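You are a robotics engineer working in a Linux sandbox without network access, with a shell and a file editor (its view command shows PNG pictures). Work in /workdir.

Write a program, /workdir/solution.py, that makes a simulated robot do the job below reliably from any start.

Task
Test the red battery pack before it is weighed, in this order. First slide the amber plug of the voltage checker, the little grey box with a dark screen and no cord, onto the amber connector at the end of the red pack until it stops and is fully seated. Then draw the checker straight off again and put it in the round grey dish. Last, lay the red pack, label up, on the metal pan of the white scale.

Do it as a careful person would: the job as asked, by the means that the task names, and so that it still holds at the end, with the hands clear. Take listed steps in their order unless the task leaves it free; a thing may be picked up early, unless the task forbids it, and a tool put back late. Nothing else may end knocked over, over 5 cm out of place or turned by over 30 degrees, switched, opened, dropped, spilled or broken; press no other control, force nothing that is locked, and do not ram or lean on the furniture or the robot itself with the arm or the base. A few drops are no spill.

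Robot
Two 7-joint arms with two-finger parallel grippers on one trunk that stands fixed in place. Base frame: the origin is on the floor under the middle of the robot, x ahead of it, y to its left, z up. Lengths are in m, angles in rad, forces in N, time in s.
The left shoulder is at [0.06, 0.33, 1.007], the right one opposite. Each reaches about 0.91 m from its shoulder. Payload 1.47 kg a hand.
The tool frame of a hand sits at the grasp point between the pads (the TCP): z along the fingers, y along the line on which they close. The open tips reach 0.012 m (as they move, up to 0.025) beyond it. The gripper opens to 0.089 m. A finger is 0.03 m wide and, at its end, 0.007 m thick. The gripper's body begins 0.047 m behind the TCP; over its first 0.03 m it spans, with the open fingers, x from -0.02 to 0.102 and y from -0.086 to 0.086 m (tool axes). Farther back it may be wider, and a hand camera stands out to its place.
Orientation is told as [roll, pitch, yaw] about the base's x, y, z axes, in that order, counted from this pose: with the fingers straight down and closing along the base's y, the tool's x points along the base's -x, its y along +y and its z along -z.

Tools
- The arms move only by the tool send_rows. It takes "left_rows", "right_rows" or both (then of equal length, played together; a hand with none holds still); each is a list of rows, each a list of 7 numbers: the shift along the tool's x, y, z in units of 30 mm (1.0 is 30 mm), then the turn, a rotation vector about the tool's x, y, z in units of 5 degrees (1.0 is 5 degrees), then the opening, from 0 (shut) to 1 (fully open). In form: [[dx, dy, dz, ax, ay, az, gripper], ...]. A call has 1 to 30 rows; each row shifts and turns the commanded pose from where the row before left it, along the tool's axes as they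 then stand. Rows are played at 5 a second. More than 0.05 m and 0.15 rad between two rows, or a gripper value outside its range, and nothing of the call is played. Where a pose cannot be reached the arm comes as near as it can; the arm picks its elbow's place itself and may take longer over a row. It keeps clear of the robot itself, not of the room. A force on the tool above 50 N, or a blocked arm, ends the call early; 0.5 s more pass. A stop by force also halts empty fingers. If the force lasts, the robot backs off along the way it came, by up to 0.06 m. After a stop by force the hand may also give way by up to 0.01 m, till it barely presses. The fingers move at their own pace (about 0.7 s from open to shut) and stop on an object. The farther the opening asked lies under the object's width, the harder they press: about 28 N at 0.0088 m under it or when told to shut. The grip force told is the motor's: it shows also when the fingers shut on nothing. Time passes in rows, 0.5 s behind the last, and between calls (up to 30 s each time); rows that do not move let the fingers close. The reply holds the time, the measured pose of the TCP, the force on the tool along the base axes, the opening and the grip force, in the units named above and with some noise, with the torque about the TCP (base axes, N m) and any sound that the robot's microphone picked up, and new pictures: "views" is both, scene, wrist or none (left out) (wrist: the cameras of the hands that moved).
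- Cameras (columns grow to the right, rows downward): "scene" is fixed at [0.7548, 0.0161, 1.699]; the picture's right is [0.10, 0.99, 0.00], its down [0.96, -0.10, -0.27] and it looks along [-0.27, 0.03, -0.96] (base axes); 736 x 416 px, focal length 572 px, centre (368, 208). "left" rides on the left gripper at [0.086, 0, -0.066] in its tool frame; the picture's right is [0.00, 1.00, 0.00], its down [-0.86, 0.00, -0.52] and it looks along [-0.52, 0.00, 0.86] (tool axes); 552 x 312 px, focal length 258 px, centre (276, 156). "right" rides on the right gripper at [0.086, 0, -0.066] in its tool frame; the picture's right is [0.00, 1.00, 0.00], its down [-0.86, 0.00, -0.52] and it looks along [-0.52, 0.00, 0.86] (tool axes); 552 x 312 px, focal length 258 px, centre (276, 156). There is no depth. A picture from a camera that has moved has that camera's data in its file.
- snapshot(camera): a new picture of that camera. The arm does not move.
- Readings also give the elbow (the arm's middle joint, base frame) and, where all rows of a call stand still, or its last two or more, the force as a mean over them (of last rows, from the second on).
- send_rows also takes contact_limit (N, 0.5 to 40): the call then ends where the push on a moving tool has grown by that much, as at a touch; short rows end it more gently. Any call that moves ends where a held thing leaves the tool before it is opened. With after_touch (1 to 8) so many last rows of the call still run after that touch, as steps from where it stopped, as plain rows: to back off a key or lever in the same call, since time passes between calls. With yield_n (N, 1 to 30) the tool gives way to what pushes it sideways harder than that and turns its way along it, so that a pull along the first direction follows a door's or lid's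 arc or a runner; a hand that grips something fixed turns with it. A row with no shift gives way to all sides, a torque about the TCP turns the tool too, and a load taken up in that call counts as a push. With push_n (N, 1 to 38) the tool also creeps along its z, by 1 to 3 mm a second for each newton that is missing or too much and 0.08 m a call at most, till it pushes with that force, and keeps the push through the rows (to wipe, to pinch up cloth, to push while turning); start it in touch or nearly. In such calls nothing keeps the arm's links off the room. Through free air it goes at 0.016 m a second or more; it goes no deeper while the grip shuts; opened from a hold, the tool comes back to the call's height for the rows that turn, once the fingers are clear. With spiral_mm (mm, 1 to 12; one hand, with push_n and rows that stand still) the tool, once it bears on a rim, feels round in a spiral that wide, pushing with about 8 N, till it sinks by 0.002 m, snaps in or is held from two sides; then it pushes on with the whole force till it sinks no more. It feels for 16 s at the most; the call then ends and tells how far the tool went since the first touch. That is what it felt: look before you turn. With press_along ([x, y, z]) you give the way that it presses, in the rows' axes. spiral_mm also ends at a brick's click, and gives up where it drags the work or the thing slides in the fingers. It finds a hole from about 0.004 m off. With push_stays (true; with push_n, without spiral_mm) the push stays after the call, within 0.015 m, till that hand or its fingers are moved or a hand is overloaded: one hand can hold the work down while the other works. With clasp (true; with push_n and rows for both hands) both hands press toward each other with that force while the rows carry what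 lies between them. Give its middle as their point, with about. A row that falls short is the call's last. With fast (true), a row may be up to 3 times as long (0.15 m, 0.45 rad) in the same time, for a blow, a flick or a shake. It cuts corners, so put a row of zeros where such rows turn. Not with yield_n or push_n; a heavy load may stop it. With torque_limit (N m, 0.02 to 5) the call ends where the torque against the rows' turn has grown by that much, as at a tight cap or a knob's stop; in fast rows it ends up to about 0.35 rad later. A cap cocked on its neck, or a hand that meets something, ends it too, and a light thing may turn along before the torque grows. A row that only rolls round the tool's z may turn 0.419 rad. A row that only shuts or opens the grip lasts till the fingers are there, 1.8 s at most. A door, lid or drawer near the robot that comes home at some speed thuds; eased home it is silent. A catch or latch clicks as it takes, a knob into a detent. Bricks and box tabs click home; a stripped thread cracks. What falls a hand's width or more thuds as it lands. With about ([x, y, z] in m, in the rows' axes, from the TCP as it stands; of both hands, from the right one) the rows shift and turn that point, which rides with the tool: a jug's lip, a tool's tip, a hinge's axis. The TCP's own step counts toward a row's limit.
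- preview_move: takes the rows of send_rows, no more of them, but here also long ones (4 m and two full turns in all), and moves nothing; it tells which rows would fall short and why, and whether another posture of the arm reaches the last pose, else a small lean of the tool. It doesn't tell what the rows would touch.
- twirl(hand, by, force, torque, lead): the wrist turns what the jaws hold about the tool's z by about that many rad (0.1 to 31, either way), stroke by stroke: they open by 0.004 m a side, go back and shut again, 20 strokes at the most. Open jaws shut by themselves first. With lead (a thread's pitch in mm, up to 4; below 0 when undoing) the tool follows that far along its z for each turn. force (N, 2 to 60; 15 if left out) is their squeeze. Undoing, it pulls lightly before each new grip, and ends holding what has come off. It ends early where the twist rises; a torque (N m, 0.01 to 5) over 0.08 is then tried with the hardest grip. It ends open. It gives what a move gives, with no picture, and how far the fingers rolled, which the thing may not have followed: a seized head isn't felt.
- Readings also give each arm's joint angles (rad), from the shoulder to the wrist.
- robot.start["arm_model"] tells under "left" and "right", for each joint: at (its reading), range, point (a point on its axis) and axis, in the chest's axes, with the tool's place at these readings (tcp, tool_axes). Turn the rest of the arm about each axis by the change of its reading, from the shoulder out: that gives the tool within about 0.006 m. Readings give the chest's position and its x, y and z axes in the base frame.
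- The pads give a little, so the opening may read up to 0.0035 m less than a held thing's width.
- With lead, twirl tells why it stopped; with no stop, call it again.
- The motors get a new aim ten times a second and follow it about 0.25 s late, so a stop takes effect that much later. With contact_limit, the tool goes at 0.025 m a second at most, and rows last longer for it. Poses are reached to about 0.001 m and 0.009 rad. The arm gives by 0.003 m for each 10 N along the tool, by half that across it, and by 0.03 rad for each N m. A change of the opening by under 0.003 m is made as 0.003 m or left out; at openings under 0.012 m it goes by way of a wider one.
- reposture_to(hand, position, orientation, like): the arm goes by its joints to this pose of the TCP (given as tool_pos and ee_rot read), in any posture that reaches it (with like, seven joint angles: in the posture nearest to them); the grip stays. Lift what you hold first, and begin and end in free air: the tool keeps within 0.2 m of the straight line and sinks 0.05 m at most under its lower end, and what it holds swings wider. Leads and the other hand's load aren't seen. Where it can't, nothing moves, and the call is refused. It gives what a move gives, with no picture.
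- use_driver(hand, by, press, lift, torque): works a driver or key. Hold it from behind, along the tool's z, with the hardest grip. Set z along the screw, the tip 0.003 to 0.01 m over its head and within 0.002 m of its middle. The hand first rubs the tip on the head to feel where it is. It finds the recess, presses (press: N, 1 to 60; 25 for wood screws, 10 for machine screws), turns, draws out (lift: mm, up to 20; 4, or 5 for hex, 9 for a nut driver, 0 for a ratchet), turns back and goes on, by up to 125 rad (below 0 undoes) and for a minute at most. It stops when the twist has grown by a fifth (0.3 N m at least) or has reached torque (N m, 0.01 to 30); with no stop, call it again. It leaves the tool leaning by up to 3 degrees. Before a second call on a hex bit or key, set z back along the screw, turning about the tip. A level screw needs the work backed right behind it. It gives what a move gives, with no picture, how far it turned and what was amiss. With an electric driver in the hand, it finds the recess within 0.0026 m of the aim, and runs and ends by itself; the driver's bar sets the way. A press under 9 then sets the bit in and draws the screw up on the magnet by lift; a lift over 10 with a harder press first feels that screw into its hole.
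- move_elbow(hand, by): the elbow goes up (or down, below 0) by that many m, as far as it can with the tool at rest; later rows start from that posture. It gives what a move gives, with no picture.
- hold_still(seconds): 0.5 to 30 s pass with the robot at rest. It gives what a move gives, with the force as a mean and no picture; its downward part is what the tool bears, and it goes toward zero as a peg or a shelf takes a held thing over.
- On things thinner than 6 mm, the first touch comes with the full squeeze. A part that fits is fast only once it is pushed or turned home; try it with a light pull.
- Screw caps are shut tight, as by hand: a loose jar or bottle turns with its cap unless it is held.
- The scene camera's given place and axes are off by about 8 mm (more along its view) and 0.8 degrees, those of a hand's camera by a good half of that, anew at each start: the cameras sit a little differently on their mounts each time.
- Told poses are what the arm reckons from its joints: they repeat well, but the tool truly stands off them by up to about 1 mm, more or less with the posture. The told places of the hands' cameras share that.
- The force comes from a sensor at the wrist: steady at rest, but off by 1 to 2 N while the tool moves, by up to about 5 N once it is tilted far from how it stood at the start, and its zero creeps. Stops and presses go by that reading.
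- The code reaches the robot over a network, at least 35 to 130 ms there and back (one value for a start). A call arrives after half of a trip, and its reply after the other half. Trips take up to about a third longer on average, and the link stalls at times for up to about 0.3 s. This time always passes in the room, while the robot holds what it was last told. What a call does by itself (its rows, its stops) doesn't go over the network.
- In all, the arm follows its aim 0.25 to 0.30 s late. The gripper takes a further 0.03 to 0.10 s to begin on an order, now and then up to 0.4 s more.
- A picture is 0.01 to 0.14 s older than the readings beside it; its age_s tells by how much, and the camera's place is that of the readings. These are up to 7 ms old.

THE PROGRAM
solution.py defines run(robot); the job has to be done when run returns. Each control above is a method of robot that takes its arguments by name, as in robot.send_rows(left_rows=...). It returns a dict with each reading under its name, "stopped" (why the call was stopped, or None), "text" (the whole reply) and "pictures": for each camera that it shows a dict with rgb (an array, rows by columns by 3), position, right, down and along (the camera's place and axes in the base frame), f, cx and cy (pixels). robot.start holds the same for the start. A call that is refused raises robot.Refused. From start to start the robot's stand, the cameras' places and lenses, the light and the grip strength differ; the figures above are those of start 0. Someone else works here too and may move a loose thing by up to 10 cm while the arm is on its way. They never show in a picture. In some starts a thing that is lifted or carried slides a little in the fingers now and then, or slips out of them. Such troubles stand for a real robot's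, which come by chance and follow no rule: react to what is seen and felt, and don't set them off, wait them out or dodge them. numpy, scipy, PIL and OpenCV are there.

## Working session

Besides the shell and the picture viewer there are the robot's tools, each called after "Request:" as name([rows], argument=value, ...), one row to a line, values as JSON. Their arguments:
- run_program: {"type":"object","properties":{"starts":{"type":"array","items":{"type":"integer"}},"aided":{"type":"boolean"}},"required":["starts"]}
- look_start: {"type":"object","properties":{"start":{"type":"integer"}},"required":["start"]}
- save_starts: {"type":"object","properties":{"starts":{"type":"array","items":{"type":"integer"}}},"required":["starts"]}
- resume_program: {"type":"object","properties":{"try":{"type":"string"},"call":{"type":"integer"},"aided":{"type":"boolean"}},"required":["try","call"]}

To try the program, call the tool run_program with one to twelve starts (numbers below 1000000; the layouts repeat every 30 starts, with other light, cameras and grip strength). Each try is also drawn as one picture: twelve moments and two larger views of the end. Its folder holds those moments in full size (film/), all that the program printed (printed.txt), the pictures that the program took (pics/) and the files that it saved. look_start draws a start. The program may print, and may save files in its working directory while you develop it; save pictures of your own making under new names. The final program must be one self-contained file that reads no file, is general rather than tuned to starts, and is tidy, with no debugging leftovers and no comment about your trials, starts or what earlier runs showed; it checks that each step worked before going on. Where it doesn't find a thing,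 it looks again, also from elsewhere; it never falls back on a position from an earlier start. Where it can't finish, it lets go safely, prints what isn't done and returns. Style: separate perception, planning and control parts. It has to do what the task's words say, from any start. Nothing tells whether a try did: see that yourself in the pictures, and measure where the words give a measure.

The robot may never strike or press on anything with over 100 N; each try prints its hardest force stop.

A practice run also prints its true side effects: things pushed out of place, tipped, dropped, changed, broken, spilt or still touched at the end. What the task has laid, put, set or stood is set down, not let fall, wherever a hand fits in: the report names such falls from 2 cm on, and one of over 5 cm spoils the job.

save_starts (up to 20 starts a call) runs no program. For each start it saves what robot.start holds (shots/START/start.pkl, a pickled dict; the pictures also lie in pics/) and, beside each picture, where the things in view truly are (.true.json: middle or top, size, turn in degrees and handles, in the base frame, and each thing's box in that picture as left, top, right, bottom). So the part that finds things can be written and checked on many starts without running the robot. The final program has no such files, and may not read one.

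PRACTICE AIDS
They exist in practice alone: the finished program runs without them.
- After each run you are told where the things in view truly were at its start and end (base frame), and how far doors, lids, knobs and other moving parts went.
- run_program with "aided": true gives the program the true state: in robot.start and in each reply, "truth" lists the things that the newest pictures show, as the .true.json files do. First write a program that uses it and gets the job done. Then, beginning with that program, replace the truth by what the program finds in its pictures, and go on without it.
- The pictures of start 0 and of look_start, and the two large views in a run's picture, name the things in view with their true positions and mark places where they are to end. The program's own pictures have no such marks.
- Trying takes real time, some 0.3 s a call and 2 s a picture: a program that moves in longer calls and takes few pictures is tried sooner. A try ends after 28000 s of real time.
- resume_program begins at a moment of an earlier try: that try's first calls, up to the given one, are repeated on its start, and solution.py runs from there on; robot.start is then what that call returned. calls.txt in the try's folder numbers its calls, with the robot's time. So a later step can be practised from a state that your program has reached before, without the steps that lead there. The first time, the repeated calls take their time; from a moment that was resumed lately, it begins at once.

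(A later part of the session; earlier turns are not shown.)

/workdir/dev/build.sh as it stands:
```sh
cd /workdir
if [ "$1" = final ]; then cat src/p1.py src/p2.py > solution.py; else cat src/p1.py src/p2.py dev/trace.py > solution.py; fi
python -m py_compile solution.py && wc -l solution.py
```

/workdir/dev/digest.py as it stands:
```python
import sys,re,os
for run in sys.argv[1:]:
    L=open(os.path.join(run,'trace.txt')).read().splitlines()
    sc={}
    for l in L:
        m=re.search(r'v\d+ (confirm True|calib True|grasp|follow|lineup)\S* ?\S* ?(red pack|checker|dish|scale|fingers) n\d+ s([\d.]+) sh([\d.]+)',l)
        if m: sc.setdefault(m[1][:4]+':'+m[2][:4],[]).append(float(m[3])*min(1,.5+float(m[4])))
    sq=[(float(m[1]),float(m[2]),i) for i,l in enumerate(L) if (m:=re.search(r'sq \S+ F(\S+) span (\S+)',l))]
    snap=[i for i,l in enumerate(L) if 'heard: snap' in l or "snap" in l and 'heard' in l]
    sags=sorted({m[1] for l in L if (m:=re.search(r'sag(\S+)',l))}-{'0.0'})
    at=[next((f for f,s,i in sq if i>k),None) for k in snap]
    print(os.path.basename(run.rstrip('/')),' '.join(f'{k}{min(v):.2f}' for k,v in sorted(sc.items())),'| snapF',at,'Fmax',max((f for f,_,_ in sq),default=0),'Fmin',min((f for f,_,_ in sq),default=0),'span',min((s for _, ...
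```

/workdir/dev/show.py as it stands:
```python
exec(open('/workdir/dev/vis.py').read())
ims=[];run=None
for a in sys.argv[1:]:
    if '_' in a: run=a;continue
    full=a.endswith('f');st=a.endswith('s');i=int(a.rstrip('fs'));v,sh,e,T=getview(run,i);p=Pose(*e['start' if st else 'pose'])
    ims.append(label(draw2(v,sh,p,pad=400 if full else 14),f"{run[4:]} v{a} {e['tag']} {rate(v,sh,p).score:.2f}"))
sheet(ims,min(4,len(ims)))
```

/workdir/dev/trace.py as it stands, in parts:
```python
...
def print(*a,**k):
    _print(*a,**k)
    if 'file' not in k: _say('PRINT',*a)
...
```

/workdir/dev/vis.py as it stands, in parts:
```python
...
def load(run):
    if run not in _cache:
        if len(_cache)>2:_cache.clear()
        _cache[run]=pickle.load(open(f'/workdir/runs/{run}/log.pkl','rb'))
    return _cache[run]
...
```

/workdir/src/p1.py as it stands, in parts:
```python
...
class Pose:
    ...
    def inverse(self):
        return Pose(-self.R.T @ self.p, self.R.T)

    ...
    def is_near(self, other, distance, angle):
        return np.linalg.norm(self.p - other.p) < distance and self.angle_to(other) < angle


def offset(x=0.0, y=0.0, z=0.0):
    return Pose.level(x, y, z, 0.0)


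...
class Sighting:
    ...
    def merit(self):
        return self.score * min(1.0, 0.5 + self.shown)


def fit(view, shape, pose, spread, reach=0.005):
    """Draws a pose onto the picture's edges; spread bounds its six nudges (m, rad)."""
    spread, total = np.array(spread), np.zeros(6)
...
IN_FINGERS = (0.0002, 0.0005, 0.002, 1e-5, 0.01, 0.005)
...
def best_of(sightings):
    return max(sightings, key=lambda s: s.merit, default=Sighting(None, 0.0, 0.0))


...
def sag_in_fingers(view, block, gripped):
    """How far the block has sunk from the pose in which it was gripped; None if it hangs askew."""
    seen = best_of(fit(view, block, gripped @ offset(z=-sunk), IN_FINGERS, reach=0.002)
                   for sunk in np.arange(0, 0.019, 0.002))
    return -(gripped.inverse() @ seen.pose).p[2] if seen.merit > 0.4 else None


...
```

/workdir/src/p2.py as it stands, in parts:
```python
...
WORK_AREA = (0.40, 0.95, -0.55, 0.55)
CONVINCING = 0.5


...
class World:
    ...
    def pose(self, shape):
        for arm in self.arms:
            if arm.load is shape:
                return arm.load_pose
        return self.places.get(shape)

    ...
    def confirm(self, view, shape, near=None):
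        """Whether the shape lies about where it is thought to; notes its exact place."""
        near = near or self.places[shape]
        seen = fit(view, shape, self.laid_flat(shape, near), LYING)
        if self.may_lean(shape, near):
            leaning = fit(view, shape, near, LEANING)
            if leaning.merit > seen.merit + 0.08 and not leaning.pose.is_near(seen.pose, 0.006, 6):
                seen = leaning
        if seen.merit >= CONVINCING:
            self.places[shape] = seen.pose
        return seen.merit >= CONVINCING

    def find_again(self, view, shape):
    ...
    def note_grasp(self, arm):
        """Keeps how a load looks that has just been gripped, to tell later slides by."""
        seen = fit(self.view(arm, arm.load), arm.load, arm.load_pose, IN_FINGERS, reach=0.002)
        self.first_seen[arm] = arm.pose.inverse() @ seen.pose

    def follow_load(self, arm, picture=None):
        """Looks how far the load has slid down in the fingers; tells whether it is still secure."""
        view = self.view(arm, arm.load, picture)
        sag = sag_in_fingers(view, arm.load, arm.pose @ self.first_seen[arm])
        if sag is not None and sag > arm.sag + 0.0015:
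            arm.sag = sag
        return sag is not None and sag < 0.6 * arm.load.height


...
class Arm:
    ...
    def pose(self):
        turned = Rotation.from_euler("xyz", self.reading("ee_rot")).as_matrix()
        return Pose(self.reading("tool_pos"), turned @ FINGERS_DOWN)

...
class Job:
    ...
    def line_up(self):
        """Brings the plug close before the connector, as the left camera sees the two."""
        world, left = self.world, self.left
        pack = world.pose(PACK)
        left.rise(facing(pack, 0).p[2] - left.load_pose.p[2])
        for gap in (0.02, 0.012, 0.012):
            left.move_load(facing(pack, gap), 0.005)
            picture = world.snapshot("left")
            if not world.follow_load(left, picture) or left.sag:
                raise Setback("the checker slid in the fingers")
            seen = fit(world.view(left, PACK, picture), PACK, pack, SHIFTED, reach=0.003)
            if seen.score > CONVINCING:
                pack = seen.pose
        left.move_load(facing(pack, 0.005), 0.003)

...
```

```bash
cd /workdir && python - <<'E'
p='src/p1.py'; s=open(p).read()
def rep(a,b):
    global s
    assert s.count(a)==1,a
    s=s.replace(a,b)
rep('''        return self.score * min(1.0, 0.5 + self.shown)
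''','''        return self.score * min(1.0, 0.5 + self.shown)

    def carried_by(self, frame):
        return Sighting(frame @ self.pose, self.score, self.shown)
''')
rep('''    """How far the block has sunk from the pose in which it was gripped; None if it hangs askew."""
    seen = best_of(fit(view, block, gripped @ offset(z=-sunk), IN_FINGERS, reach=0.002)
                   for sunk in np.arange(0, 0.019, 0.002))
    return -(gripped.inverse() @ seen.pose).p[2] if seen.merit > 0.4 else None
''','''    """How far the block has sunk since it was sighted as just gripped; None if it hangs askew."""
    seen = best_of(fit(view, block, gripped.pose @ offset(z=-sunk), IN_FINGERS, reach=0.002)
                   for sunk in np.arange(0, 0.019, 0.002))
    if seen.merit <= 0.53 * gripped.merit:
        return None
    return -(gripped.pose.inverse() @ seen.pose).p[2]
''')
open(p,'w').write(s)
p='src/p2.py'; s=open(p).read()
rep('''CONVINCING = 0.5
''','''CONVINCING = 0.5    # merit of a sighting that shows a thing at a new place
PLAUSIBLE = 0.4     # merit that is enough where the thing is expected
''')
rep('''        self.first_seen[arm] = arm.pose.inverse() @ seen.pose
''','''        self.first_seen[arm] = seen.carried_by(arm.pose.inverse())
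''')
rep("sag_in_fingers(view, arm.load, arm.pose @ self.first_seen[arm])","sag_in_fingers(view, arm.load, self.first_seen[arm].carried_by(arm.pose))")
rep('''        if seen.merit >= CONVINCING:
            self.places[shape] = seen.pose
        return seen.merit >= CONVINCING
''','''        unmoved = shape in self.places and seen.pose.is_near(self.places[shape], 0.002, 2)
        if seen.merit < (PLAUSIBLE if unmoved else CONVINCING):
            return False
        self.places[shape] = seen.pose
        return True
''')
rep("            if seen.score > CONVINCING:\n                pack","            if seen.score > PLAUSIBLE:\n                pack")
open(p,'w').write(s)
E
sh dev/build.sh; awk 'length>100{print FILENAME": "FNR": "length": "$0}' src/p1.py src/p2.py; sed -n 20,45p runs/027_start36/trace.txt | cut -c1-150 | grep -v follow; grep -n "False\|PRINT" -B1 -A1 runs/027_start36/trace.txt | cut -c1-170
```

```text
1325 solution.py
  38.2 # 26 carry checker (609.4 61.3 749.5 h-90.0 p0.0 r0.0)
  48.0 # 37 set_down checker 0.7495121163739671
  50.4   # 38 send_rows stopped: stopped in row 8 (left hand): the force on the tool changed by as much as was asked; the commanded pose now lies on t
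  58.0 # 43 shift red pack (609.4 -50.0 749.5 h90.0 p0.0 r0.0)
  58.0   preview right hand would fall short: row 1, 2, 3 (row 1: the arm is stretched; short by 0.015 m and 0.0 rad; another posture of the arm reach
  58.0 # 45 try_pick red pack (0, -8)
  62.1     v14 confirm True red pack n1 s0.93 sh1.00 (717.0 -0.9 749.5 h179.8 p0.0 r-0.0) d (0.6 0.5 -0.0 h-0.1 p0.0 r-0.0) err [ 0.5 -0.9 -0.5] tilt9
  67.5     v15 confirm True red pack n1 s0.93 sh1.00 (717.1 -0.8 749.5 h-180.0 p0.0 r-0.0) d (-0.1 -0.1 -0.0 h0.2 p0.0 r-0.0) err [ 0.6 -0.8 -0.5] til
  68.7     v16 grasp red pack n1 s0.86 sh0.74 (716.7 -2.1 749.3 h179.9 p0.2 r0.0) d (0.4 0.4 -0.2 h0.0 p0.2 r0.0) err [ 0.2 -1.1 -0.7] tilt90 yaw-90.0
  68.7 # 53 carry red pack (609.4 -50.0 749.5 h90.0 p0.0 r0.0)
  78.5 # 64 set_down red pack 0.7495121163739671
  81.0   # 65 send_rows stopped: stopped in row 9 (right hand): the force on the tool changed by as much as was asked; the commanded pose now lies on 
  84.8 # 68 hold_for_test red pack (609.4 -50.0 749.5 h90.0 p0.0 r0.0)
  84.8 # 68 try_pick red pack (0, 12.0)
  86.3     v22 confirm True red pack n1 s0.88 sh1.00 (609.2 -49.4 749.5 h89.9 p0.0 r-0.0) d (0.6 0.4 -0.0 h-0.1 p0.0 r-0.0) err [-0.8  0.1 -0.5] tilt9
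  91.7     v23 confirm True red pack n1 s0.76 sh1.00 (609.4 -49.4 749.5 h89.7 p0.0 r-0.0) d (0.0 -0.1 -0.0 h-0.3 p0.0 r-0.0) err [-0.6  0.1 -0.5] tilt
48-  93.1 # 76 try_pick checker (0, 12.0)
49:  97.3     v25 confirm False checker n1 s0.04 sh1.00 (610.9 59.6 749.5 h-97.1 p0.0 r-0.0) d (1.2 1.3 -0.0 h-7.2 p0.0 r-0.0) err [-23.7 -48.3  -0.5] tilt90 yaw-180.0
50-  97.3     v26 confirm True checker n41 s0.81 sh1.00 (633.9 106.7 749.5 h-89.2 p-0.0 r-0.0) d (-0.2 -0.2 -0.0 h0.2 p-0.0 r-0.0) err [-0.  -1.3 -0.5] tilt90 yaw-180.0
51:  97.3 PRINT Setback: the checker does not lie where it was put
52-  97.3 # 78 clear_hands
--
162- 272.1     glimpse {'checker': array([0.5839, 0.2811]), 'red pack': array([ 0.6562, -0.2054])}
163: 272.1 PRINT Done: the pack is tested and on the pan, and the checker is in the dish.
164- 272.1 END
```

Request:
run_program(starts=[40,41,42,43,44,45,46,47,48,49,50,51], aided=true)

```text
start 40: the program ran to its end; ended at 230 s after 216 calls; force stops 0; side effects: none; picture: runs/028_start40/film.png
truly, at the start (base frame, m): red battery pack middle [0.711, -0.05, 0.76], turned -90.0 degrees; voltage checker middle [0.621, 0.12, 0.756], turned -90.0 degrees; grey parts dish middle [0.59, 0.22, 0.76], turned -90.0 degrees; scale pan top [0.664, -0.26, 0.78], turned -90.0 degrees; scale power button middle [0.572, -0.215, 0.772], slid to -0.0 (shut 0.0, open 0.002); tare button middle [0.572, -0.305, 0.772], slid to -0.0 (shut 0.0, open 0.002); bench scale middle [0.64, -0.26, 0.761], turned -90.0 degrees; scale pan middle [0.664, -0.26, 0.778], slid to 0.0001 (shut -0.001, open 0.004)
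truly, at the end (base frame, m): red battery pack middle [0.662, -0.262, 0.791], turned 179.0 degrees; voltage checker middle [0.591, 0.219, 0.758], turned 180.0 degrees; grey parts dish middle [0.59, 0.22, 0.76], turned -90.0 degrees; scale pan top [0.664, -0.26, 0.78], turned -90.0 degrees; tare button middle [0.572, -0.305, 0.772], slid to -0.0 (shut 0.0, open 0.002); scale power button middle [0.572, -0.215, 0.772], slid to -0.0 (shut 0.0, open 0.002); bench scale middle [0.64, -0.26, 0.761], turned -90.0 degrees; scale pan middle [0.664, -0.26, 0.778], slid to 0.0003 (shut -0.001, open 0.004); roll stick middle [0.645, 0.752, 0.816], turned to -0.0 degrees (shut -25.0, open 25.0)
truly, parts that move: scale power button slides from 0 (shut) to 2 (open) mm: -0 at the start, -0 to -0 on the way, -0 at the end; tare button slides from 0 (shut) to 2 (open) mm: -0 at the start, -0 to -0 on the way, -0 at the end; scale pan slides from -1 (shut) to 4 (open) mm: 0.1 at the start, 0.1 to 0.3 on the way, 0.3 at the end; roll stick turns from -25 (shut) to 25 (open) degrees: -0 at the start, -0 to -0 on the way, -0 at the end; motor bell turns from 0 (shut) to 360 (open) degrees: 0 at the start, 0 to 0 on the way, 0 at the end; pliers handle turns from 0 (shut) to 35 (open) degrees: -0 at the start, -0 to -0 on the way, -0 at the end
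Setback: the red pack has slid too far in the fingers
Done: the pack is tested and on the pan, and the checker is in the dish.

start 41: the program ran to its end; ended at 224 s after 205 calls; force stops 0; side effects: none; picture: runs/028_start41/film.png
truly, at the start (base frame, m): red battery pack middle [0.711, -0.1, 0.76], turned -90.0 degrees; voltage checker middle [0.621, 0.07, 0.756], turned -90.0 degrees; grey parts dish middle [0.59, 0.17, 0.76], turned -90.0 degrees; scale pan top [0.664, -0.31, 0.78], turned -90.0 degrees; scale power button middle [0.572, -0.265, 0.772], slid to -0.0 (shut 0.0, open 0.002); tare button middle [0.572, -0.355, 0.772], slid to -0.0 (shut 0.0, open 0.002); scale pan middle [0.664, -0.31, 0.778], slid to 0.0001 (shut -0.001, open 0.004); bench scale middle [0.64, -0.31, 0.761], turned -90.0 degrees
truly, at the end (base frame, m): red battery pack middle [0.664, -0.311, 0.791], turned -178.0 degrees; voltage checker middle [0.591, 0.167, 0.758], turned -179.0 degrees; grey parts dish middle [0.59, 0.17, 0.76], turned -90.0 degrees; scale pan top [0.664, -0.31, 0.78], turned -90.0 degrees; tare button middle [0.572, -0.355, 0.772], slid to -0.0 (shut 0.0, open 0.002); scale power button middle [0.572, -0.265, 0.772], slid to -0.0 (shut 0.0, open 0.002); bench scale middle [0.64, -0.31, 0.761], turned -90.0 degrees; scale pan middle [0.664, -0.31, 0.778], slid to 0.0003 (shut -0.001, open 0.004)
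truly, parts that move: scale power button slides from 0 (shut) to 2 (open) mm: -0 at the start, -0 to -0 on the way, -0 at the end; tare button slides from 0 (shut) to 2 (open) mm: -0 at the start, -0 to -0 on the way, -0 at the end; scale pan slides from -1 (shut) to 4 (open) mm: 0.1 at the start, 0.1 to 0.4 on the way, 0.3 at the end; pliers handle turns from 0 (shut) to 35 (open) degrees: -0 at the start, -0 to -0 on the way, -0 at the end
Setback: the red pack slipped out of the fingers
Done: the pack is tested and on the pan, and the checker is in the dish.

start 42: the program ran to its end; ended at 232 s after 209 calls; force stops 0; side effects: none; picture: runs/028_start42/film.png
truly, at the start (base frame, m): red battery pack middle [0.711, -0.05, 0.76], turned -90.0 degrees; voltage checker middle [0.621, 0.12, 0.756], turned -90.0 degrees; grey parts dish middle [0.59, 0.22, 0.76], turned -90.0 degrees; scale pan top [0.664, -0.26, 0.78], turned -90.0 degrees; tare button middle [0.572, -0.305, 0.772], slid to -0.0 (shut 0.0, open 0.002); scale power button middle [0.572, -0.215, 0.772], slid to -0.0 (shut 0.0, open 0.002); scale pan middle [0.664, -0.26, 0.778], slid to 0.0001 (shut -0.001, open 0.004); bench scale middle [0.64, -0.26, 0.761], turned -90.0 degrees; red propeller nut middle [0.936, -0.17, 0.947], turned -90.0 degrees; motor bell middle [0.936, -0.17, 0.925], turned to 0.0 degrees (shut 0.0, open 360.0); five-wire signal lead middle [0.907, -0.206, 0.757], turned -90.0 degrees
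truly, at the end (base frame, m): red battery pack middle [0.664, -0.261, 0.791], turned 166.0 degrees; voltage checker middle [0.59, 0.219, 0.758], turned -180.0 degrees; grey parts dish middle [0.591, 0.22, 0.76], turned -90.0 degrees; scale pan top [0.664, -0.26, 0.78], turned -90.0 degrees; tare button middle [0.572, -0.305, 0.772], slid to -0.0 (shut 0.0, open 0.002); scale power button middle [0.572, -0.215, 0.772], slid to -0.0 (shut 0.0, open 0.002); bench scale middle [0.64, -0.26, 0.761], turned -90.0 degrees; scale pan middle [0.664, -0.26, 0.778], slid to 0.0003 (shut -0.001, open 0.004)
truly, parts that move: tare button slides from 0 (shut) to 2 (open) mm: -0 at the start, -0 to -0 on the way, -0 at the end; scale power button slides from 0 (shut) to 2 (open) mm: -0 at the start, -0 to -0 on the way, -0 at the end; scale pan slides from -1 (shut) to 4 (open) mm: 0.1 at the start, 0.1 to 0.4 on the way, 0.3 at the end; motor bell turns from 0 (shut) to 360 (open) degrees: 0 at the start, 0 to 0 on the way, 0 at the end; motor bell turns from 0 (shut) to 360 (open) degrees: 0 at the start, 0 to 0 on the way, 0 at the end; motor bell turns from 0 (shut) to 360 (open) degrees: 0 at the start, 0 to 0 on the way, 0 at the end; pliers handle turns from 0 (shut) to 35 (open) degrees: -0 at the start, -0 to -0 on the way, -0 at the end
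Setback: the red pack slipped out of the fingers
Done: the pack is tested and on the pan, and the checker is in the dish.

start 43: the program ran to its end; ended at 184 s after 177 calls; force stops 0; side effects: none; picture: runs/028_start43/film.png
truly, at the start (base frame, m): red battery pack middle [0.711, -0.1, 0.76], turned -90.0 degrees; voltage checker middle [0.621, 0.07, 0.756], turned -90.0 degrees; grey parts dish middle [0.59, 0.17, 0.76], turned -90.0 degrees; scale pan top [0.664, -0.31, 0.78], turned -90.0 degrees; scale power button middle [0.572, -0.265, 0.772], slid to -0.0 (shut 0.0, open 0.002); tare button middle [0.572, -0.355, 0.772], slid to -0.0 (shut 0.0, open 0.002); bench scale middle [0.64, -0.31, 0.761], turned -90.0 degrees; scale pan middle [0.664, -0.31, 0.778], slid to 0.0001 (shut -0.001, open 0.004)
truly, at the end (base frame, m): red battery pack middle [0.664, -0.311, 0.791], turned -179.0 degrees; voltage checker middle [0.59, 0.169, 0.758], turned -179.0 degrees; grey parts dish middle [0.59, 0.17, 0.76], turned -90.0 degrees; scale pan top [0.664, -0.31, 0.78], turned -90.0 degrees; tare button middle [0.572, -0.355, 0.772], slid to -0.0 (shut 0.0, open 0.002); scale power button middle [0.572, -0.265, 0.772], slid to -0.0 (shut 0.0, open 0.002); bench scale middle [0.64, -0.31, 0.761], turned -90.0 degrees; scale pan middle [0.664, -0.31, 0.778], slid to 0.0003 (shut -0.001, open 0.004)
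truly, parts that move: scale power button slides from 0 (shut) to 2 (open) mm: -0 at the start, -0 to -0 on the way, -0 at the end; tare button slides from 0 (shut) to 2 (open) mm: -0 at the start, -0 to -0 on the way, -0 at the end; scale pan slides from -1 (shut) to 4 (open) mm: 0.1 at the start, 0.1 to 0.5 on the way, 0.3 at the end; pliers handle turns from 0 (shut) to 35 (open) degrees: -0 at the start, -0 to -0 on the way, -0 at the end
Done: the pack is tested and on the pan, and the checker is in the dish.

start 44: the program ran to its end; ended at 201 s after 183 calls; force stops 0; side effects: none; picture: runs/028_start44/film.png
truly, at the start (base frame, m): red battery pack middle [0.711, -0.05, 0.76], turned -90.0 degrees; voltage checker middle [0.621, 0.12, 0.756], turned -90.0 degrees; grey parts dish middle [0.59, 0.22, 0.76], turned -90.0 degrees; scale pan top [0.664, -0.26, 0.78], turned -90.0 degrees; scale power button middle [0.572, -0.215, 0.772], slid to -0.0 (shut 0.0, open 0.002); tare button middle [0.572, -0.305, 0.772], slid to -0.0 (shut 0.0, open 0.002); bench scale middle [0.64, -0.26, 0.761], turned -90.0 degrees; scale pan middle [0.664, -0.26, 0.778], slid to 0.0001 (shut -0.001, open 0.004)
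truly, at the end (base frame, m): red battery pack middle [0.665, -0.258, 0.791], turned 179.0 degrees; voltage checker middle [0.59, 0.218, 0.758], turned 179.0 degrees; grey parts dish middle [0.59, 0.22, 0.76], turned -90.0 degrees; scale pan top [0.664, -0.26, 0.78], turned -90.0 degrees; tare button middle [0.572, -0.305, 0.772], slid to -0.0 (shut 0.0, open 0.002); scale power button middle [0.572, -0.215, 0.772], slid to -0.0 (shut 0.0, open 0.002); bench scale middle [0.64, -0.26, 0.761], turned -90.0 degrees; scale pan middle [0.664, -0.26, 0.778], slid to 0.0003 (shut -0.001, open 0.004)
truly, parts that move: scale power button slides from 0 (shut) to 2 (open) mm: -0 at the start, -0 to -0 on the way, -0 at the end; tare button slides from 0 (shut) to 2 (open) mm: -0 at the start, -0 to -0 on the way, -0 at the end; scale pan slides from -1 (shut) to 4 (open) mm: 0.1 at the start, 0.1 to 0.4 on the way, 0.3 at the end; motor bell turns from 0 (shut) to 360 (open) degrees: 0 at the start, 0 to 0 on the way, 0 at the end; motor bell turns from 0 (shut) to 360 (open) degrees: 0 at the start, 0 to 0 on the way, 0 at the end; motor bell turns from 0 (shut) to 360 (open) degrees: 0 at the start, 0 to 0 on the way, 0 at the end; pliers handle turns from 0 (shut) to 35 (open) degrees: -0 at the start, -0 to -0 on the way, -0 at the end
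Done: the pack is tested and on the pan, and the checker is in the dish.

start 45: the program ran to its end; ended at 186 s after 173 calls; force stops 0; side effects: none; picture: runs/028_start45/film.png
truly, at the start (base frame, m): red battery pack middle [0.711, -0.1, 0.76], turned -90.0 degrees; voltage checker middle [0.621, 0.07, 0.756], turned -90.0 degrees; grey parts dish middle [0.59, 0.17, 0.76], turned -90.0 degrees; scale pan top [0.664, -0.31, 0.78], turned -90.0 degrees; scale power button middle [0.572, -0.265, 0.772], slid to -0.0 (shut 0.0, open 0.002); tare button middle [0.572, -0.355, 0.772], slid to -0.0 (shut 0.0, open 0.002); bench scale middle [0.64, -0.31, 0.761], turned -90.0 degrees; scale pan middle [0.664, -0.31, 0.778], slid to 0.0001 (shut -0.001, open 0.004)
truly, at the end (base frame, m): red battery pack middle [0.665, -0.312, 0.791], turned -180.0 degrees; voltage checker middle [0.59, 0.169, 0.758], turned -180.0 degrees; grey parts dish middle [0.59, 0.17, 0.76], turned -90.0 degrees; scale pan top [0.664, -0.31, 0.78], turned -90.0 degrees; tare button middle [0.572, -0.355, 0.772], slid to -0.0 (shut 0.0, open 0.002); scale power button middle [0.572, -0.265, 0.772], slid to -0.0 (shut 0.0, open 0.002); bench scale middle [0.64, -0.31, 0.761], turned -90.0 degrees; scale pan middle [0.664, -0.31, 0.778], slid to 0.0003 (shut -0.001, open 0.004)
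truly, parts that move: scale power button slides from 0 (shut) to 2 (open) mm: -0 at the start, -0 to -0 on the way, -0 at the end; tare button slides from 0 (shut) to 2 (open) mm: -0 at the start, -0 to -0 on the way, -0 at the end; scale pan slides from -1 (shut) to 4 (open) mm: 0.1 at the start, 0.1 to 0.4 on the way, 0.3 at the end; pliers handle turns from 0 (shut) to 35 (open) degrees: -0 at the start, -0 to -0 on the way, -0 at the end
Done: the pack is tested and on the pan, and the checker is in the dish.

start 46: the program ran to its end; ended at 188 s after 176 calls; force stops 0; side effects: none; picture: runs/028_start46/film.png
truly, at the start (base frame, m): red battery pack middle [0.711, -0.05, 0.76], turned -90.0 degrees; voltage checker middle [0.621, 0.12, 0.756], turned -90.0 degrees; grey parts dish middle [0.59, 0.22, 0.76], turned -90.0 degrees; scale pan top [0.664, -0.26, 0.78], turned -90.0 degrees; scale power button middle [0.572, -0.215, 0.772], slid to -0.0 (shut 0.0, open 0.002); tare button middle [0.572, -0.305, 0.772], slid to -0.0 (shut 0.0, open 0.002); bench scale middle [0.64, -0.26, 0.761], turned -90.0 degrees; scale pan middle [0.664, -0.26, 0.778], slid to 0.0001 (shut -0.001, open 0.004)
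truly, at the end (base frame, m): red battery pack middle [0.665, -0.262, 0.791], turned 180.0 degrees; voltage checker middle [0.591, 0.219, 0.758], turned 179.0 degrees; grey parts dish middle [0.59, 0.22, 0.76], turned -90.0 degrees; scale pan top [0.664, -0.26, 0.78], turned -90.0 degrees; tare button middle [0.572, -0.305, 0.772], slid to -0.0 (shut 0.0, open 0.002); scale power button middle [0.572, -0.215, 0.772], slid to -0.0 (shut 0.0, open 0.002); bench scale middle [0.64, -0.26, 0.761], turned -90.0 degrees; scale pan middle [0.664, -0.26, 0.778], slid to 0.0003 (shut -0.001, open 0.004)
truly, parts that move: scale power button slides from 0 (shut) to 2 (open) mm: -0 at the start, -0 to -0 on the way, -0 at the end; tare button slides from 0 (shut) to 2 (open) mm: -0 at the start, -0 to -0 on the way, -0 at the end; scale pan slides from -1 (shut) to 4 (open) mm: 0.1 at the start, 0.1 to 0.4 on the way, 0.3 at the end; pliers handle turns from 0 (shut) to 35 (open) degrees: -0 at the start, -0 to -0 on the way, -0 at the end
Done: the pack is tested and on the pan, and the checker is in the dish.

start 47: the program ran to its end; ended at 186 s after 174 calls; force stops 0; side effects: none; picture: runs/028_start47/film.png
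truly, at the start (base frame, m): red battery pack middle [0.711, -0.05, 0.76], turned -90.0 degrees; voltage checker middle [0.621, 0.12, 0.756], turned -90.0 degrees; grey parts dish middle [0.59, 0.22, 0.76], turned -90.0 degrees; scale pan top [0.664, -0.26, 0.78], turned -90.0 degrees; scale power button middle [0.572, -0.215, 0.772], slid to -0.0 (shut 0.0, open 0.002); tare button middle [0.572, -0.305, 0.772], slid to -0.0 (shut 0.0, open 0.002); bench scale middle [0.64, -0.26, 0.761], turned -90.0 degrees; scale pan middle [0.664, -0.26, 0.778], slid to 0.0001 (shut -0.001, open 0.004)
truly, at the end (base frame, m): red battery pack middle [0.663, -0.262, 0.791], turned -180.0 degrees; voltage checker middle [0.59, 0.219, 0.758], turned 180.0 degrees; grey parts dish middle [0.591, 0.22, 0.76], turned -90.0 degrees; scale pan top [0.664, -0.26, 0.78], turned -90.0 degrees; tare button middle [0.572, -0.305, 0.772], slid to -0.0 (shut 0.0, open 0.002); scale power button middle [0.572, -0.215, 0.772], slid to -0.0 (shut 0.0, open 0.002); bench scale middle [0.64, -0.26, 0.761], turned -90.0 degrees; scale pan middle [0.664, -0.26, 0.778], slid to 0.0003 (shut -0.001, open 0.004)
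truly, parts that move: scale power button slides from 0 (shut) to 2 (open) mm: -0 at the start, -0 to -0 on the way, -0 at the end; tare button slides from 0 (shut) to 2 (open) mm: -0 at the start, -0 to -0 on the way, -0 at the end; scale pan slides from -1 (shut) to 4 (open) mm: 0.1 at the start, 0.1 to 0.3 on the way, 0.3 at the end; motor bell turns from 0 (shut) to 360 (open) degrees: 0 at the start, 0 to 0 on the way, 0 at the end; pliers handle turns from 0 (shut) to 35 (open) degrees: -0 at the start, -0 to -0 on the way, -0 at the end
Done: the pack is tested and on the pan, and the checker is in the dish.

start 48: the program ran to its end; ended at 194 s after 186 calls; force stops 0; side effects: none; picture: runs/028_start48/film.png
truly, at the start (base frame, m): red battery pack middle [0.711, -0.05, 0.76], turned -90.0 degrees; voltage checker middle [0.621, 0.12, 0.756], turned -90.0 degrees; grey parts dish middle [0.59, 0.22, 0.76], turned -90.0 degrees; scale pan top [0.664, -0.26, 0.78], turned -90.0 degrees; scale power button middle [0.572, -0.215, 0.772], slid to -0.0 (shut 0.0, open 0.002); tare button middle [0.572, -0.305, 0.772], slid to -0.0 (shut 0.0, open 0.002); bench scale middle [0.64, -0.26, 0.761], turned -90.0 degrees; scale pan middle [0.664, -0.26, 0.778], slid to 0.0001 (shut -0.001, open 0.004)
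truly, at the end (base frame, m): red battery pack middle [0.664, -0.26, 0.791], turned 180.0 degrees; voltage checker middle [0.656, 0.212, 0.758], turned 180.0 degrees; grey parts dish middle [0.656, 0.212, 0.76], turned -91.0 degrees; scale pan top [0.664, -0.26, 0.78], turned -90.0 degrees; tare button middle [0.572, -0.305, 0.772], slid to -0.0 (shut 0.0, open 0.002); scale power button middle [0.572, -0.215, 0.772], slid to -0.0 (shut 0.0, open 0.002); bench scale middle [0.64, -0.26, 0.761], turned -90.0 degrees; scale pan middle [0.664, -0.26, 0.778], slid to 0.0003 (shut -0.001, open 0.004)
truly, parts that move: scale power button slides from 0 (shut) to 2 (open) mm: -0 at the start, -0 to -0 on the way, -0 at the end; tare button slides from 0 (shut) to 2 (open) mm: -0 at the start, -0 to -0 on the way, -0 at the end; scale pan slides from -1 (shut) to 4 (open) mm: 0.1 at the start, 0.1 to 0.4 on the way, 0.3 at the end; motor bell turns from 0 (shut) to 360 (open) degrees: 0 at the start, 0 to 0 on the way, 0 at the end; motor bell turns from 0 (shut) to 360 (open) degrees: 0 at the start, 0 to 0 on the way, 0 at the end; motor bell turns from 0 (shut) to 360 (open) degrees: 0 at the start, 0 to 0 on the way, 0 at the end; pliers handle turns from 0 (shut) to 35 (open) degrees: -0 at the start, -0 to -0 on the way, -0 at the end
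Done: the pack is tested and on the pan, and the checker is in the dish.

start 49: the program ran to its end; ended at 197 s after 175 calls; force stops 0; side effects: none; picture: runs/028_start49/film.png
truly, at the start (base frame, m): red battery pack middle [0.711, -0.05, 0.76], turned -90.0 degrees; voltage checker middle [0.621, 0.12, 0.756], turned -90.0 degrees; grey parts dish middle [0.59, 0.22, 0.76], turned -90.0 degrees; scale pan top [0.664, -0.26, 0.78], turned -90.0 degrees; scale power button middle [0.572, -0.215, 0.772], slid to -0.0 (shut 0.0, open 0.002); tare button middle [0.572, -0.305, 0.772], slid to -0.0 (shut 0.0, open 0.002); bench scale middle [0.64, -0.26, 0.761], turned -90.0 degrees; scale pan middle [0.664, -0.26, 0.778], slid to 0.0001 (shut -0.001, open 0.004)
truly, at the end (base frame, m): red battery pack middle [0.663, -0.262, 0.791], turned -179.0 degrees; voltage checker middle [0.591, 0.219, 0.758], turned -180.0 degrees; grey parts dish middle [0.591, 0.22, 0.76], turned -90.0 degrees; scale pan top [0.664, -0.26, 0.78], turned -90.0 degrees; tare button middle [0.572, -0.305, 0.772], slid to -0.0 (shut 0.0, open 0.002); scale power button middle [0.572, -0.215, 0.772], slid to -0.0 (shut 0.0, open 0.002); bench scale middle [0.64, -0.26, 0.761], turned -90.0 degrees; scale pan middle [0.664, -0.26, 0.778], slid to 0.0003 (shut -0.001, open 0.004)
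truly, parts that move: scale power button slides from 0 (shut) to 2 (open) mm: -0 at the start, -0 to -0 on the way, -0 at the end; tare button slides from 0 (shut) to 2 (open) mm: -0 at the start, -0 to -0 on the way, -0 at the end; scale pan slides from -1 (shut) to 4 (open) mm: 0.1 at the start, 0.1 to 0.3 on the way, 0.3 at the end
Done: the pack is tested and on the pan, and the checker is in the dish.

start 50: the program ran to its end; ended at 180 s after 181 calls; force stops 0; side effects: none; picture: runs/028_start50/film.png
truly, at the start (base frame, m): red battery pack middle [0.711, -0.05, 0.76], turned -90.0 degrees; voltage checker middle [0.621, 0.12, 0.756], turned -90.0 degrees; grey parts dish middle [0.59, 0.22, 0.76], turned -90.0 degrees; scale pan top [0.664, -0.26, 0.78], turned -90.0 degrees; scale power button middle [0.572, -0.215, 0.772], slid to -0.0 (shut 0.0, open 0.002); tare button middle [0.572, -0.305, 0.772], slid to -0.0 (shut 0.0, open 0.002); bench scale middle [0.64, -0.26, 0.761], turned -90.0 degrees; scale pan middle [0.664, -0.26, 0.778], slid to 0.0001 (shut -0.001, open 0.004)
truly, at the end (base frame, m): red battery pack middle [0.664, -0.26, 0.791], turned -179.0 degrees; voltage checker middle [0.59, 0.22, 0.758], turned -179.0 degrees; grey parts dish middle [0.59, 0.22, 0.76], turned -90.0 degrees; scale pan top [0.664, -0.26, 0.78], turned -90.0 degrees; tare button middle [0.572, -0.305, 0.772], slid to -0.0 (shut 0.0, open 0.002); scale power button middle [0.572, -0.215, 0.772], slid to -0.0 (shut 0.0, open 0.002); bench scale middle [0.64, -0.26, 0.761], turned -90.0 degrees; scale pan middle [0.664, -0.26, 0.778], slid to 0.0003 (shut -0.001, open 0.004)
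truly, parts that move: scale power button slides from 0 (shut) to 2 (open) mm: -0 at the start, -0 to -0 on the way, -0 at the end; tare button slides from 0 (shut) to 2 (open) mm: -0 at the start, -0 to -0 on the way, -0 at the end; scale pan slides from -1 (shut) to 4 (open) mm: 0.1 at the start, 0.1 to 0.4 on the way, 0.3 at the end; motor bell turns from 0 (shut) to 360 (open) degrees: 0 at the start, 0 to 0 on the way, 0 at the end; motor bell turns from 0 (shut) to 360 (open) degrees: 0 at the start, 0 to 0 on the way, 0 at the end; motor bell turns from 0 (shut) to 360 (open) degrees: 0 at the start, 0 to 0 on the way, 0 at the end; pliers handle turns from 0 (shut) to 35 (open) degrees: -0 at the start, -0 to -0 on the way, -0 at the end
Done: the pack is tested and on the pan, and the checker is in the dish.

start 51: the program ran to its end; ended at 321 s after 276 calls; force stops 0; side effects: none; picture: runs/028_start51/film.png
truly, at the start (base frame, m): red battery pack middle [0.711, -0.05, 0.76], turned -90.0 degrees; voltage checker middle [0.621, 0.12, 0.756], turned -90.0 degrees; grey parts dish middle [0.59, 0.22, 0.76], turned -90.0 degrees; scale pan top [0.664, -0.26, 0.78], turned -90.0 degrees; scale power button middle [0.572, -0.215, 0.772], slid to -0.0 (shut 0.0, open 0.002); tare button middle [0.572, -0.305, 0.772], slid to -0.0 (shut 0.0, open 0.002); bench scale middle [0.64, -0.26, 0.761], turned -90.0 degrees; scale pan middle [0.664, -0.26, 0.778], slid to 0.0001 (shut -0.001, open 0.004)
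truly, at the end (base frame, m): red battery pack middle [0.664, -0.261, 0.791], turned 180.0 degrees; voltage checker middle [0.59, 0.218, 0.758], turned 180.0 degrees; grey parts dish middle [0.59, 0.22, 0.76], turned -90.0 degrees; scale pan top [0.664, -0.26, 0.78], turned -90.0 degrees; tare button middle [0.572, -0.305, 0.772], slid to -0.0 (shut 0.0, open 0.002); scale power button middle [0.572, -0.215, 0.772], slid to -0.0 (shut 0.0, open 0.002); bench scale middle [0.64, -0.26, 0.761], turned -90.0 degrees; scale pan middle [0.664, -0.26, 0.778], slid to 0.0003 (shut -0.001, open 0.004)
truly, parts that move: scale power button slides from 0 (shut) to 2 (open) mm: -0 at the start, -0 to -0 on the way, -0 at the end; tare button slides from 0 (shut) to 2 (open) mm: -0 at the start, -0 to -0 on the way, -0 at the end; scale pan slides from -1 (shut) to 4 (open) mm: 0.1 at the start, 0.1 to 0.4 on the way, 0.3 at the end; motor bell turns from 0 (shut) to 360 (open) degrees: 0 at the start, 0 to 0 on the way, 0 at the end; motor bell turns from 0 (shut) to 360 (open) degrees: 0 at the start, 0 to 0 on the way, 0 at the end; motor bell turns from 0 (shut) to 360 (open) degrees: 0 at the start, 0 to 0 on the way, 0 at the end; pliers handle turns from 0 (shut) to 35 (open) degrees: -0 at the start, -0 to -0 on the way, -0 at the end
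Setback: the red pack has slid too far in the fingers
Setback: the checker slid in the fingers
Done: the pack is tested and on the pan, and the checker is in the dish.
```

```bash
cd /workdir && python dev/digest.py runs/028* | cut -c1-300
```

```text
028_start40 cali:fing0.97 conf:chec0.71 conf:dish0.68 conf:red 0.74 conf:scal0.72 foll:chec0.47 foll:red 0.55 gras:chec0.58 gras:red 0.68 line:red 0.68 | snapF [16.9] Fmax 21.8 Fmin -9.4 span 84.5 ['0.23'] sags ['15.7', '3.2'] false 0
028_start41 cali:fing0.99 conf:chec0.72 conf:dish0.73 conf:red 0.68 conf:scal0.65 foll:chec0.74 foll:red 0.52 gras:chec0.79 gras:red 0.57 line:red 0.75 | snapF [17.7] Fmax 22.7 Fmin -6.6 span 87.2 ['0.123'] sags ['2.4'] false 0
028_start42 cali:fing0.95 conf:chec0.72 conf:dish0.67 conf:red 0.76 conf:scal0.85 foll:chec0.59 foll:red 0.76 gras:chec0.74 gras:red 0.81 line:red 0.72 | snapF [17.3] Fmax 22.3 Fmin -6.8 span 86.9 ['0.225'] sags ['4.4'] false 0
028_start43 cali:fing0.99 conf:chec0.69 conf:dish0.66 conf:red 0.80 conf:scal0.78 foll:chec0.62 foll:red 0.72 gras:chec0.75 gras:red 0.70 line:red 0.66 | snapF [16.4] Fmax 21.6 Fmin -7.7 span 89.5 ['0.261'] sags [] false 0
028_start44 cali:fing0.99 conf:chec0.70 conf:dish0.69 conf:red 0.70 conf:scal0.76 foll:chec0.59 foll:red 0.64 gras:chec0.71 gras:red 0.64 line:red 0.74 | snapF [16.5] Fmax 21.3 Fmin -6.5 span 88.3 ['0.236'] sags [] false 1
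028_start45 cali:fing0.98 conf:chec0.75 conf:dish0.73 conf:red 0.74 conf:scal0.79 foll:chec0.71 foll:red 0.72 gras:chec0.82 gras:red 0.69 line:red 0.75 | snapF [16.9] Fmax 21.6 Fmin -9.1 span 86.0 ['0.236'] sags [] false 0
028_start46 cali:fing0.99 conf:chec0.70 conf:dish0.70 conf:red 0.74 conf:scal0.76 foll:chec0.65 foll:red 0.68 gras:chec0.76 gras:red 0.66 line:red 0.73 | snapF [17.0] Fmax 21.2 Fmin -7.5 span 86.9 ['0.212'] sags ['2.0'] false 0
028_start47 cali:fing0.94 conf:chec0.67 conf:dish0.65 conf:red 0.81 conf:scal0.76 foll:chec0.49 foll:red 0.76 gras:chec0.60 gras:red 0.75 line:red 0.54 | snapF [17.3] Fmax 22.5 Fmin -3.9 span 86.7 ['0.297'] sags [] false 0
028_start48 cali:fing0.98 conf:chec0.70 conf:dish0.67 conf:red 0.76 conf:scal0.78 foll:chec0.62 foll:red 0.75 gras:chec0.69 gras:red 0.74 line:red 0.60 | snapF [16.9] Fmax 22.5 Fmin -9.9 span 86.9 ['0.27'] sags [] false 1
028_start49 cali:fing0.97 conf:chec0.68 conf:dish0.69 conf:red 0.75 conf:scal0.78 foll:chec0.56 foll:red 0.68 gras:chec0.75 gras:red 0.73 line:red 0.67 | snapF [17.3] Fmax 22.0 Fmin -6.1 span 85.6 ['0.3'] sags [] false 0
028_start50 cali:fing0.99 conf:chec0.69 conf:dish0.69 conf:red 0.80 conf:scal0.71 foll:chec0.58 foll:red 0.71 gras:chec0.77 gras:red 0.73 line:red 0.67 | snapF [17.1] Fmax 21.8 Fmin -7.5 span 87.2 ['0.284'] sags [] false 1
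028_start51 cali:fing0.96 conf:chec0.66 conf:dish0.65 conf:red 0.77 conf:scal0.78 foll:chec0.53 foll:red 0.71 gras:chec0.66 gras:red 0.64 line:red 0.63 | snapF [15.7] Fmax 21.1 Fmin -7.4 span 88.4 ['0.275'] sags ['12.1', '13.9', '3.5'] false 2
```

```bash
cd /workdir && grep -n "deliver checker" -A32 runs/028_start48/trace.txt | cut -c1-175; python - <<'E'
import pickle
D=pickle.load(open('runs/028_start48/log.pkl','rb')); last=None
for i,(n,k,r) in enumerate(D['log']):
    t=(r.get('truth') or {}).get('grey parts dish')
    if t and t['centre']!=last: last=t['centre']; print(i,r['t'],last,r['left_tool_pos'])
E
```

```text
93: 131.7 # 121 deliver checker dish
94- 131.7 # 121 carry checker (590.3 223.8 751.7 h-90.8 p0.0 r0.0)
95- 134.1     v34 follow sag0.0 checker n10 s0.62 sh0.73 (611.0 47.7 781.1 h-90.7 p-0.5 r0.1) d (-0.2 -0.1 0.3 h-0.1 p-1.1 r0.0) err [ 1.  -0.3  0.1] tilt89 yaw179.0
96- 135.4     v35 follow sag0.0 checker n10 s0.77 sh0.73 (606.7 77.8 781.4 h-90.6 p-0.2 r-0.2) d (-0.2 0.0 0.2 h0.1 p-0.4 r-0.0) err [ 0.6 -0.2  0.4] tilt90 yaw179.0
97- 136.8     v36 follow sag0.0 checker n10 s0.77 sh0.73 (603.9 107.0 780.7 h-90.7 p-0.0 r0.1) d (-0.1 -0.0 0.1 h0.0 p-0.5 r0.0) err [-0.1 -1.  -0.3] tilt89 yaw179.0
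98- 138.1     v37 follow sag0.0 checker n10 s0.80 sh0.73 (601.5 135.9 780.7 h-90.2 p-0.2 r-0.1) d (-0.1 -0.0 2.0 h0.1 p-0.3 r-0.0) err [ 0.5 -1.1 -0.2] tilt90 yaw180.0
99- 139.4     v38 follow sag0.0 checker n10 s0.80 sh0.73 (597.0 165.9 781.4 h-90.7 p0.4 r0.2) d (-0.2 -0.0 2.0 h0.1 p-0.2 r-0.0) err [ 0.9 -1.1  0.3] tilt89 yaw179.0
100- 141.5     v39 follow sag0.0 checker n10 s0.85 sh0.73 (594.8 195.5 779.7 h-90.8 p-0.1 r-0.1) d (-0.2 -0.0 0.1 h0.0 p-0.2 r0.0) err [ 0.7 -0.5 -0.3] tilt90 yaw179.0
101- 144.7     v40 follow sag0.0 checker n10 s0.78 sh0.73 (589.9 223.9 780.1 h-90.1 p-0.1 r-0.1) d (-0.0 -0.1 0.0 h0.2 p-0.2 r-0.0) err [-0.1 -1.1  0.1] tilt90 yaw180.0
102- 144.7     v41 confirm False dish n1 s0.17 sh0.65 (589.8 220.3 749.7 h-0.0 p0.0 r0.0) d (-0.5 -0.2 0.0 h-0.0 p0.0 r0.0) err [-65.2   7.3  -0.3] tilt0 yaw-91.0
103- 144.7     v42 confirm True dish n6 s0.73 sh0.83 (656.3 212.5 749.7 h0.0 p-0.0 r-0.0) d (1.1 -0.9 0.0 h0.0 p-0.0 r-0.0) err [ 1.3 -0.5 -0.3] tilt0 yaw-91.0
104- 144.7 # 138 carry checker (656.4 215.8 751.7 h-90.5 p0.0 r0.0)
105- 146.0     v43 follow sag0.0 checker n10 s0.79 sh0.73 (590.0 224.0 780.2 h-90.2 p0.5 r0.2) d (-0.0 -0.1 0.0 h0.2 p-0.1 r-0.0) err [-0.  -1.   0.1] tilt89 yaw180.0
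106- 147.3     v44 follow sag0.0 checker n10 s0.77 sh0.73 (623.0 220.0 781.3 h-90.2 p-0.1 r0.1) d (-0.1 -0.1 2.0 h0.1 p-0.3 r-0.0) err [ 0.  -1.   0.3] tilt90 yaw180.0
107- 148.6     v45 follow sag0.0 checker n10 s0.76 sh0.73 (656.4 216.1 780.3 h-90.2 p0.3 r-0.3) d (-0.1 -0.1 0.1 h0.1 p-0.2 r-0.0) err [ 0.4 -0.9  0.2] tilt90 yaw180.0
108- 148.6     v46 confirm True dish n1 s0.75 sh0.63 (655.7 213.0 749.7 h0.0 p0.0 r-0.0) d (-0.6 0.5 0.0 h0.0 p0.0 r-0.0) err [ 0.7 -0.  -0.3] tilt0 yaw-91.0
109- 148.6 # 145 set_down checker 0.7516552186516261
110- 152.9   # 146 send_rows stopped: stopped in row 18 (left hand): the force on the tool changed by as much as was asked; the commanded pose now lies on the row's line, as f
111- 156.5 # 149 locate dish [0.6557 0.213  0.7497]
112- 161.2     v47 confirm True dish n6 s0.70 sh1.00 (655.9 213.3 749.7 h-0.0 p0.0 r0.0) d (0.0 -0.0 0.0 h0.0 p0.0 r0.0) err [-0.1  1.3 -0.3] tilt0 yaw-91.0
113- 161.2 # 152 locate checker [0.6559 0.2133 0.7497]
114- 162.5     v48 confirm True checker n42 s0.71 sh1.00 (656.7 217.4 755.8 h-90.7 p-1.7 r0.1) d (0.3 0.0 -0.4 h-0.0 p-1.7 r0.1) err [0.6 0.4 3.9] tilt90 yaw180.0
115- 166.1 # 156 deliver red pack scale
116- 166.1 # 156 carry red pack (664.0 -266.1 779.7 h89.5 p0.0 r0.0)
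117- 169.3     v49 follow sag0.0 red pack n10 s0.76 sh0.73 (610.3 -62.5 791.4 h89.7 p-0.4 r-0.2) d (0.0 0.0 3.9 h-0.0 p-0.4 r0.0) err [ 0.3 -0.   0.4] tilt89 yaw180.0
118- 170.7     v50 follow sag0.0 red pack n10 s0.80 sh0.73 (617.2 -91.4 790.8 h89.7 p-0.6 r0.3) d (0.0 0.0 4.0 h-0.0 p-0.5 r0.0) err [-0.7  0.1  0.9] tilt89 yaw180.0
119- 172.0     v51 follow sag0.0 red pack n10 s0.81 sh0.73 (625.2 -121.1 790.9 h89.6 p-0.3 r-0.3) d (-0.0 -0.0 4.0 h-0.0 p-0.4 r0.0) err [ 0.2 -0.6 -0.1] tilt90 yaw180.0
120- 173.3     v52 follow sag0.0 red pack n10 s0.82 sh0.71 (632.8 -150.2 791.3 h89.7 p-0.4 r0.2) d (-0.1 -0.1 6.0 h-0.1 p-0.3 r-0.0) err [-0.2  0.3  0.3] tilt89 yaw180.0
121- 174.7     v53 follow sag0.0 red pack n10 s0.81 sh0.71 (640.8 -178.1 790.9 h89.2 p-0.3 r0.2) d (-0.0 -0.1 0.1 h-0.2 p-0.2 r0.0) err [-0.1 -0.6  0.9] tilt89 yaw179.0
122- 176.0     v54 follow sag0.0 red pack n10 s0.83 sh0.71 (648.1 -208.3 791.3 h90.0 p0.1 r-0.2) d (-0.1 -0.2 4.2 h0.1 p-0.2 r-0.0) err [ 0.1 -0.8  0.3] tilt90 yaw180.0
123- 177.3     v55 follow sag0.0 red pack n10 s0.83 sh0.71 (656.6 -237.2 791.1 h89.6 p-0.3 r0.1) d (0.0 -0.2 2.0 h0.1 p-0.3 r-0.0) err [-0.4  0.3  0.2] tilt89 yaw179.0
124- 178.7     v56 follow sag0.0 red pack n10 s0.81 sh0.71 (664.2 -266.4 790.9 h89.6 p-0.2 r0.2) d (-0.1 -0.2 4.1 h0.1 p-0.2 r-0.0) err [0.3 0.1 0.9] tilt89 yaw179.0
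125- 178.7     v57 confirm True scale n1 s0.85 sh0.88 (663.9 -259.7 749.7 h0.3 p-0.0 r0.0) d (-0.1 0.9 0.0 h0.4 p-0.0 r0.0) err [-0.1  0.2 -0.3] tilt0 yaw-90.0Traceback (most recent call last):
  File "<stdin>", line 5, in <module>
KeyError: 't'
```

```bash
cd /workdir && python - <<'E'
import pickle,numpy as np
D=pickle.load(open('runs/028_start48/log.pkl','rb')); last=None; t0=0; pos=None
for i,(n,k,r) in enumerate(D['log']):
    t0=r.get('t',t0); pos=r.get('left_tool_pos',pos)
    t=(r.get('truth') or {}).get('grey parts dish')
    if t and t['centre']!=last: last=t['centre']; print(i,t0,last,pos)
    if 120<i<139 and 'left_contact_force' in r: print('    ',i,t0,n,r['left_contact_force'],r['left_tool_pos'])
E
python dev/show.py 028_start48 35f 36f 37f 38f 39f 42f 47 48
```

```text
2 7.3 [0.59, 0.22, 0.76] [0.4995, 0.3599, 0.9699]
19 31.9 [0.655, 0.213, 0.76] [0.6194, 0.1196, 0.8172]
     121 133.1 send_rows [-0.1, -0.3, 0.2] [0.6116, 0.0504, 0.8099]
     122 134.1 send_rows [0.0, 0.0, -0.1] [0.611, 0.0492, 0.81]
     124 135.4 send_rows [0.2, 0.2, 0.1] [0.6067, 0.0795, 0.8104]
     126 136.8 send_rows [0.4, 0.2, 0.2] [0.6038, 0.1086, 0.8098]
     128 138.1 send_rows [0.0, 0.2, 0.4] [0.6015, 0.1377, 0.8099]
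     130 139.4 send_rows [0.2, 0.1, 0.3] [0.5968, 0.1674, 0.8105]
     132 141.5 send_rows [-0.1, 0.0, 0.1] [0.5948, 0.1973, 0.8088]
     134 143.4 send_rows [0.0, -0.1, 0.0] [0.5942, 0.1963, 0.8113]
     135 144.7 send_rows [0.3, 0.2, 0.2] [0.59, 0.2258, 0.8093]
     138 146.0 send_rows [0.1, -0.1, 0.2] [0.5899, 0.2256, 0.8093]
151 161.2 [0.656, 0.212, 0.76] [0.616, 0.2135, 0.8903]
```

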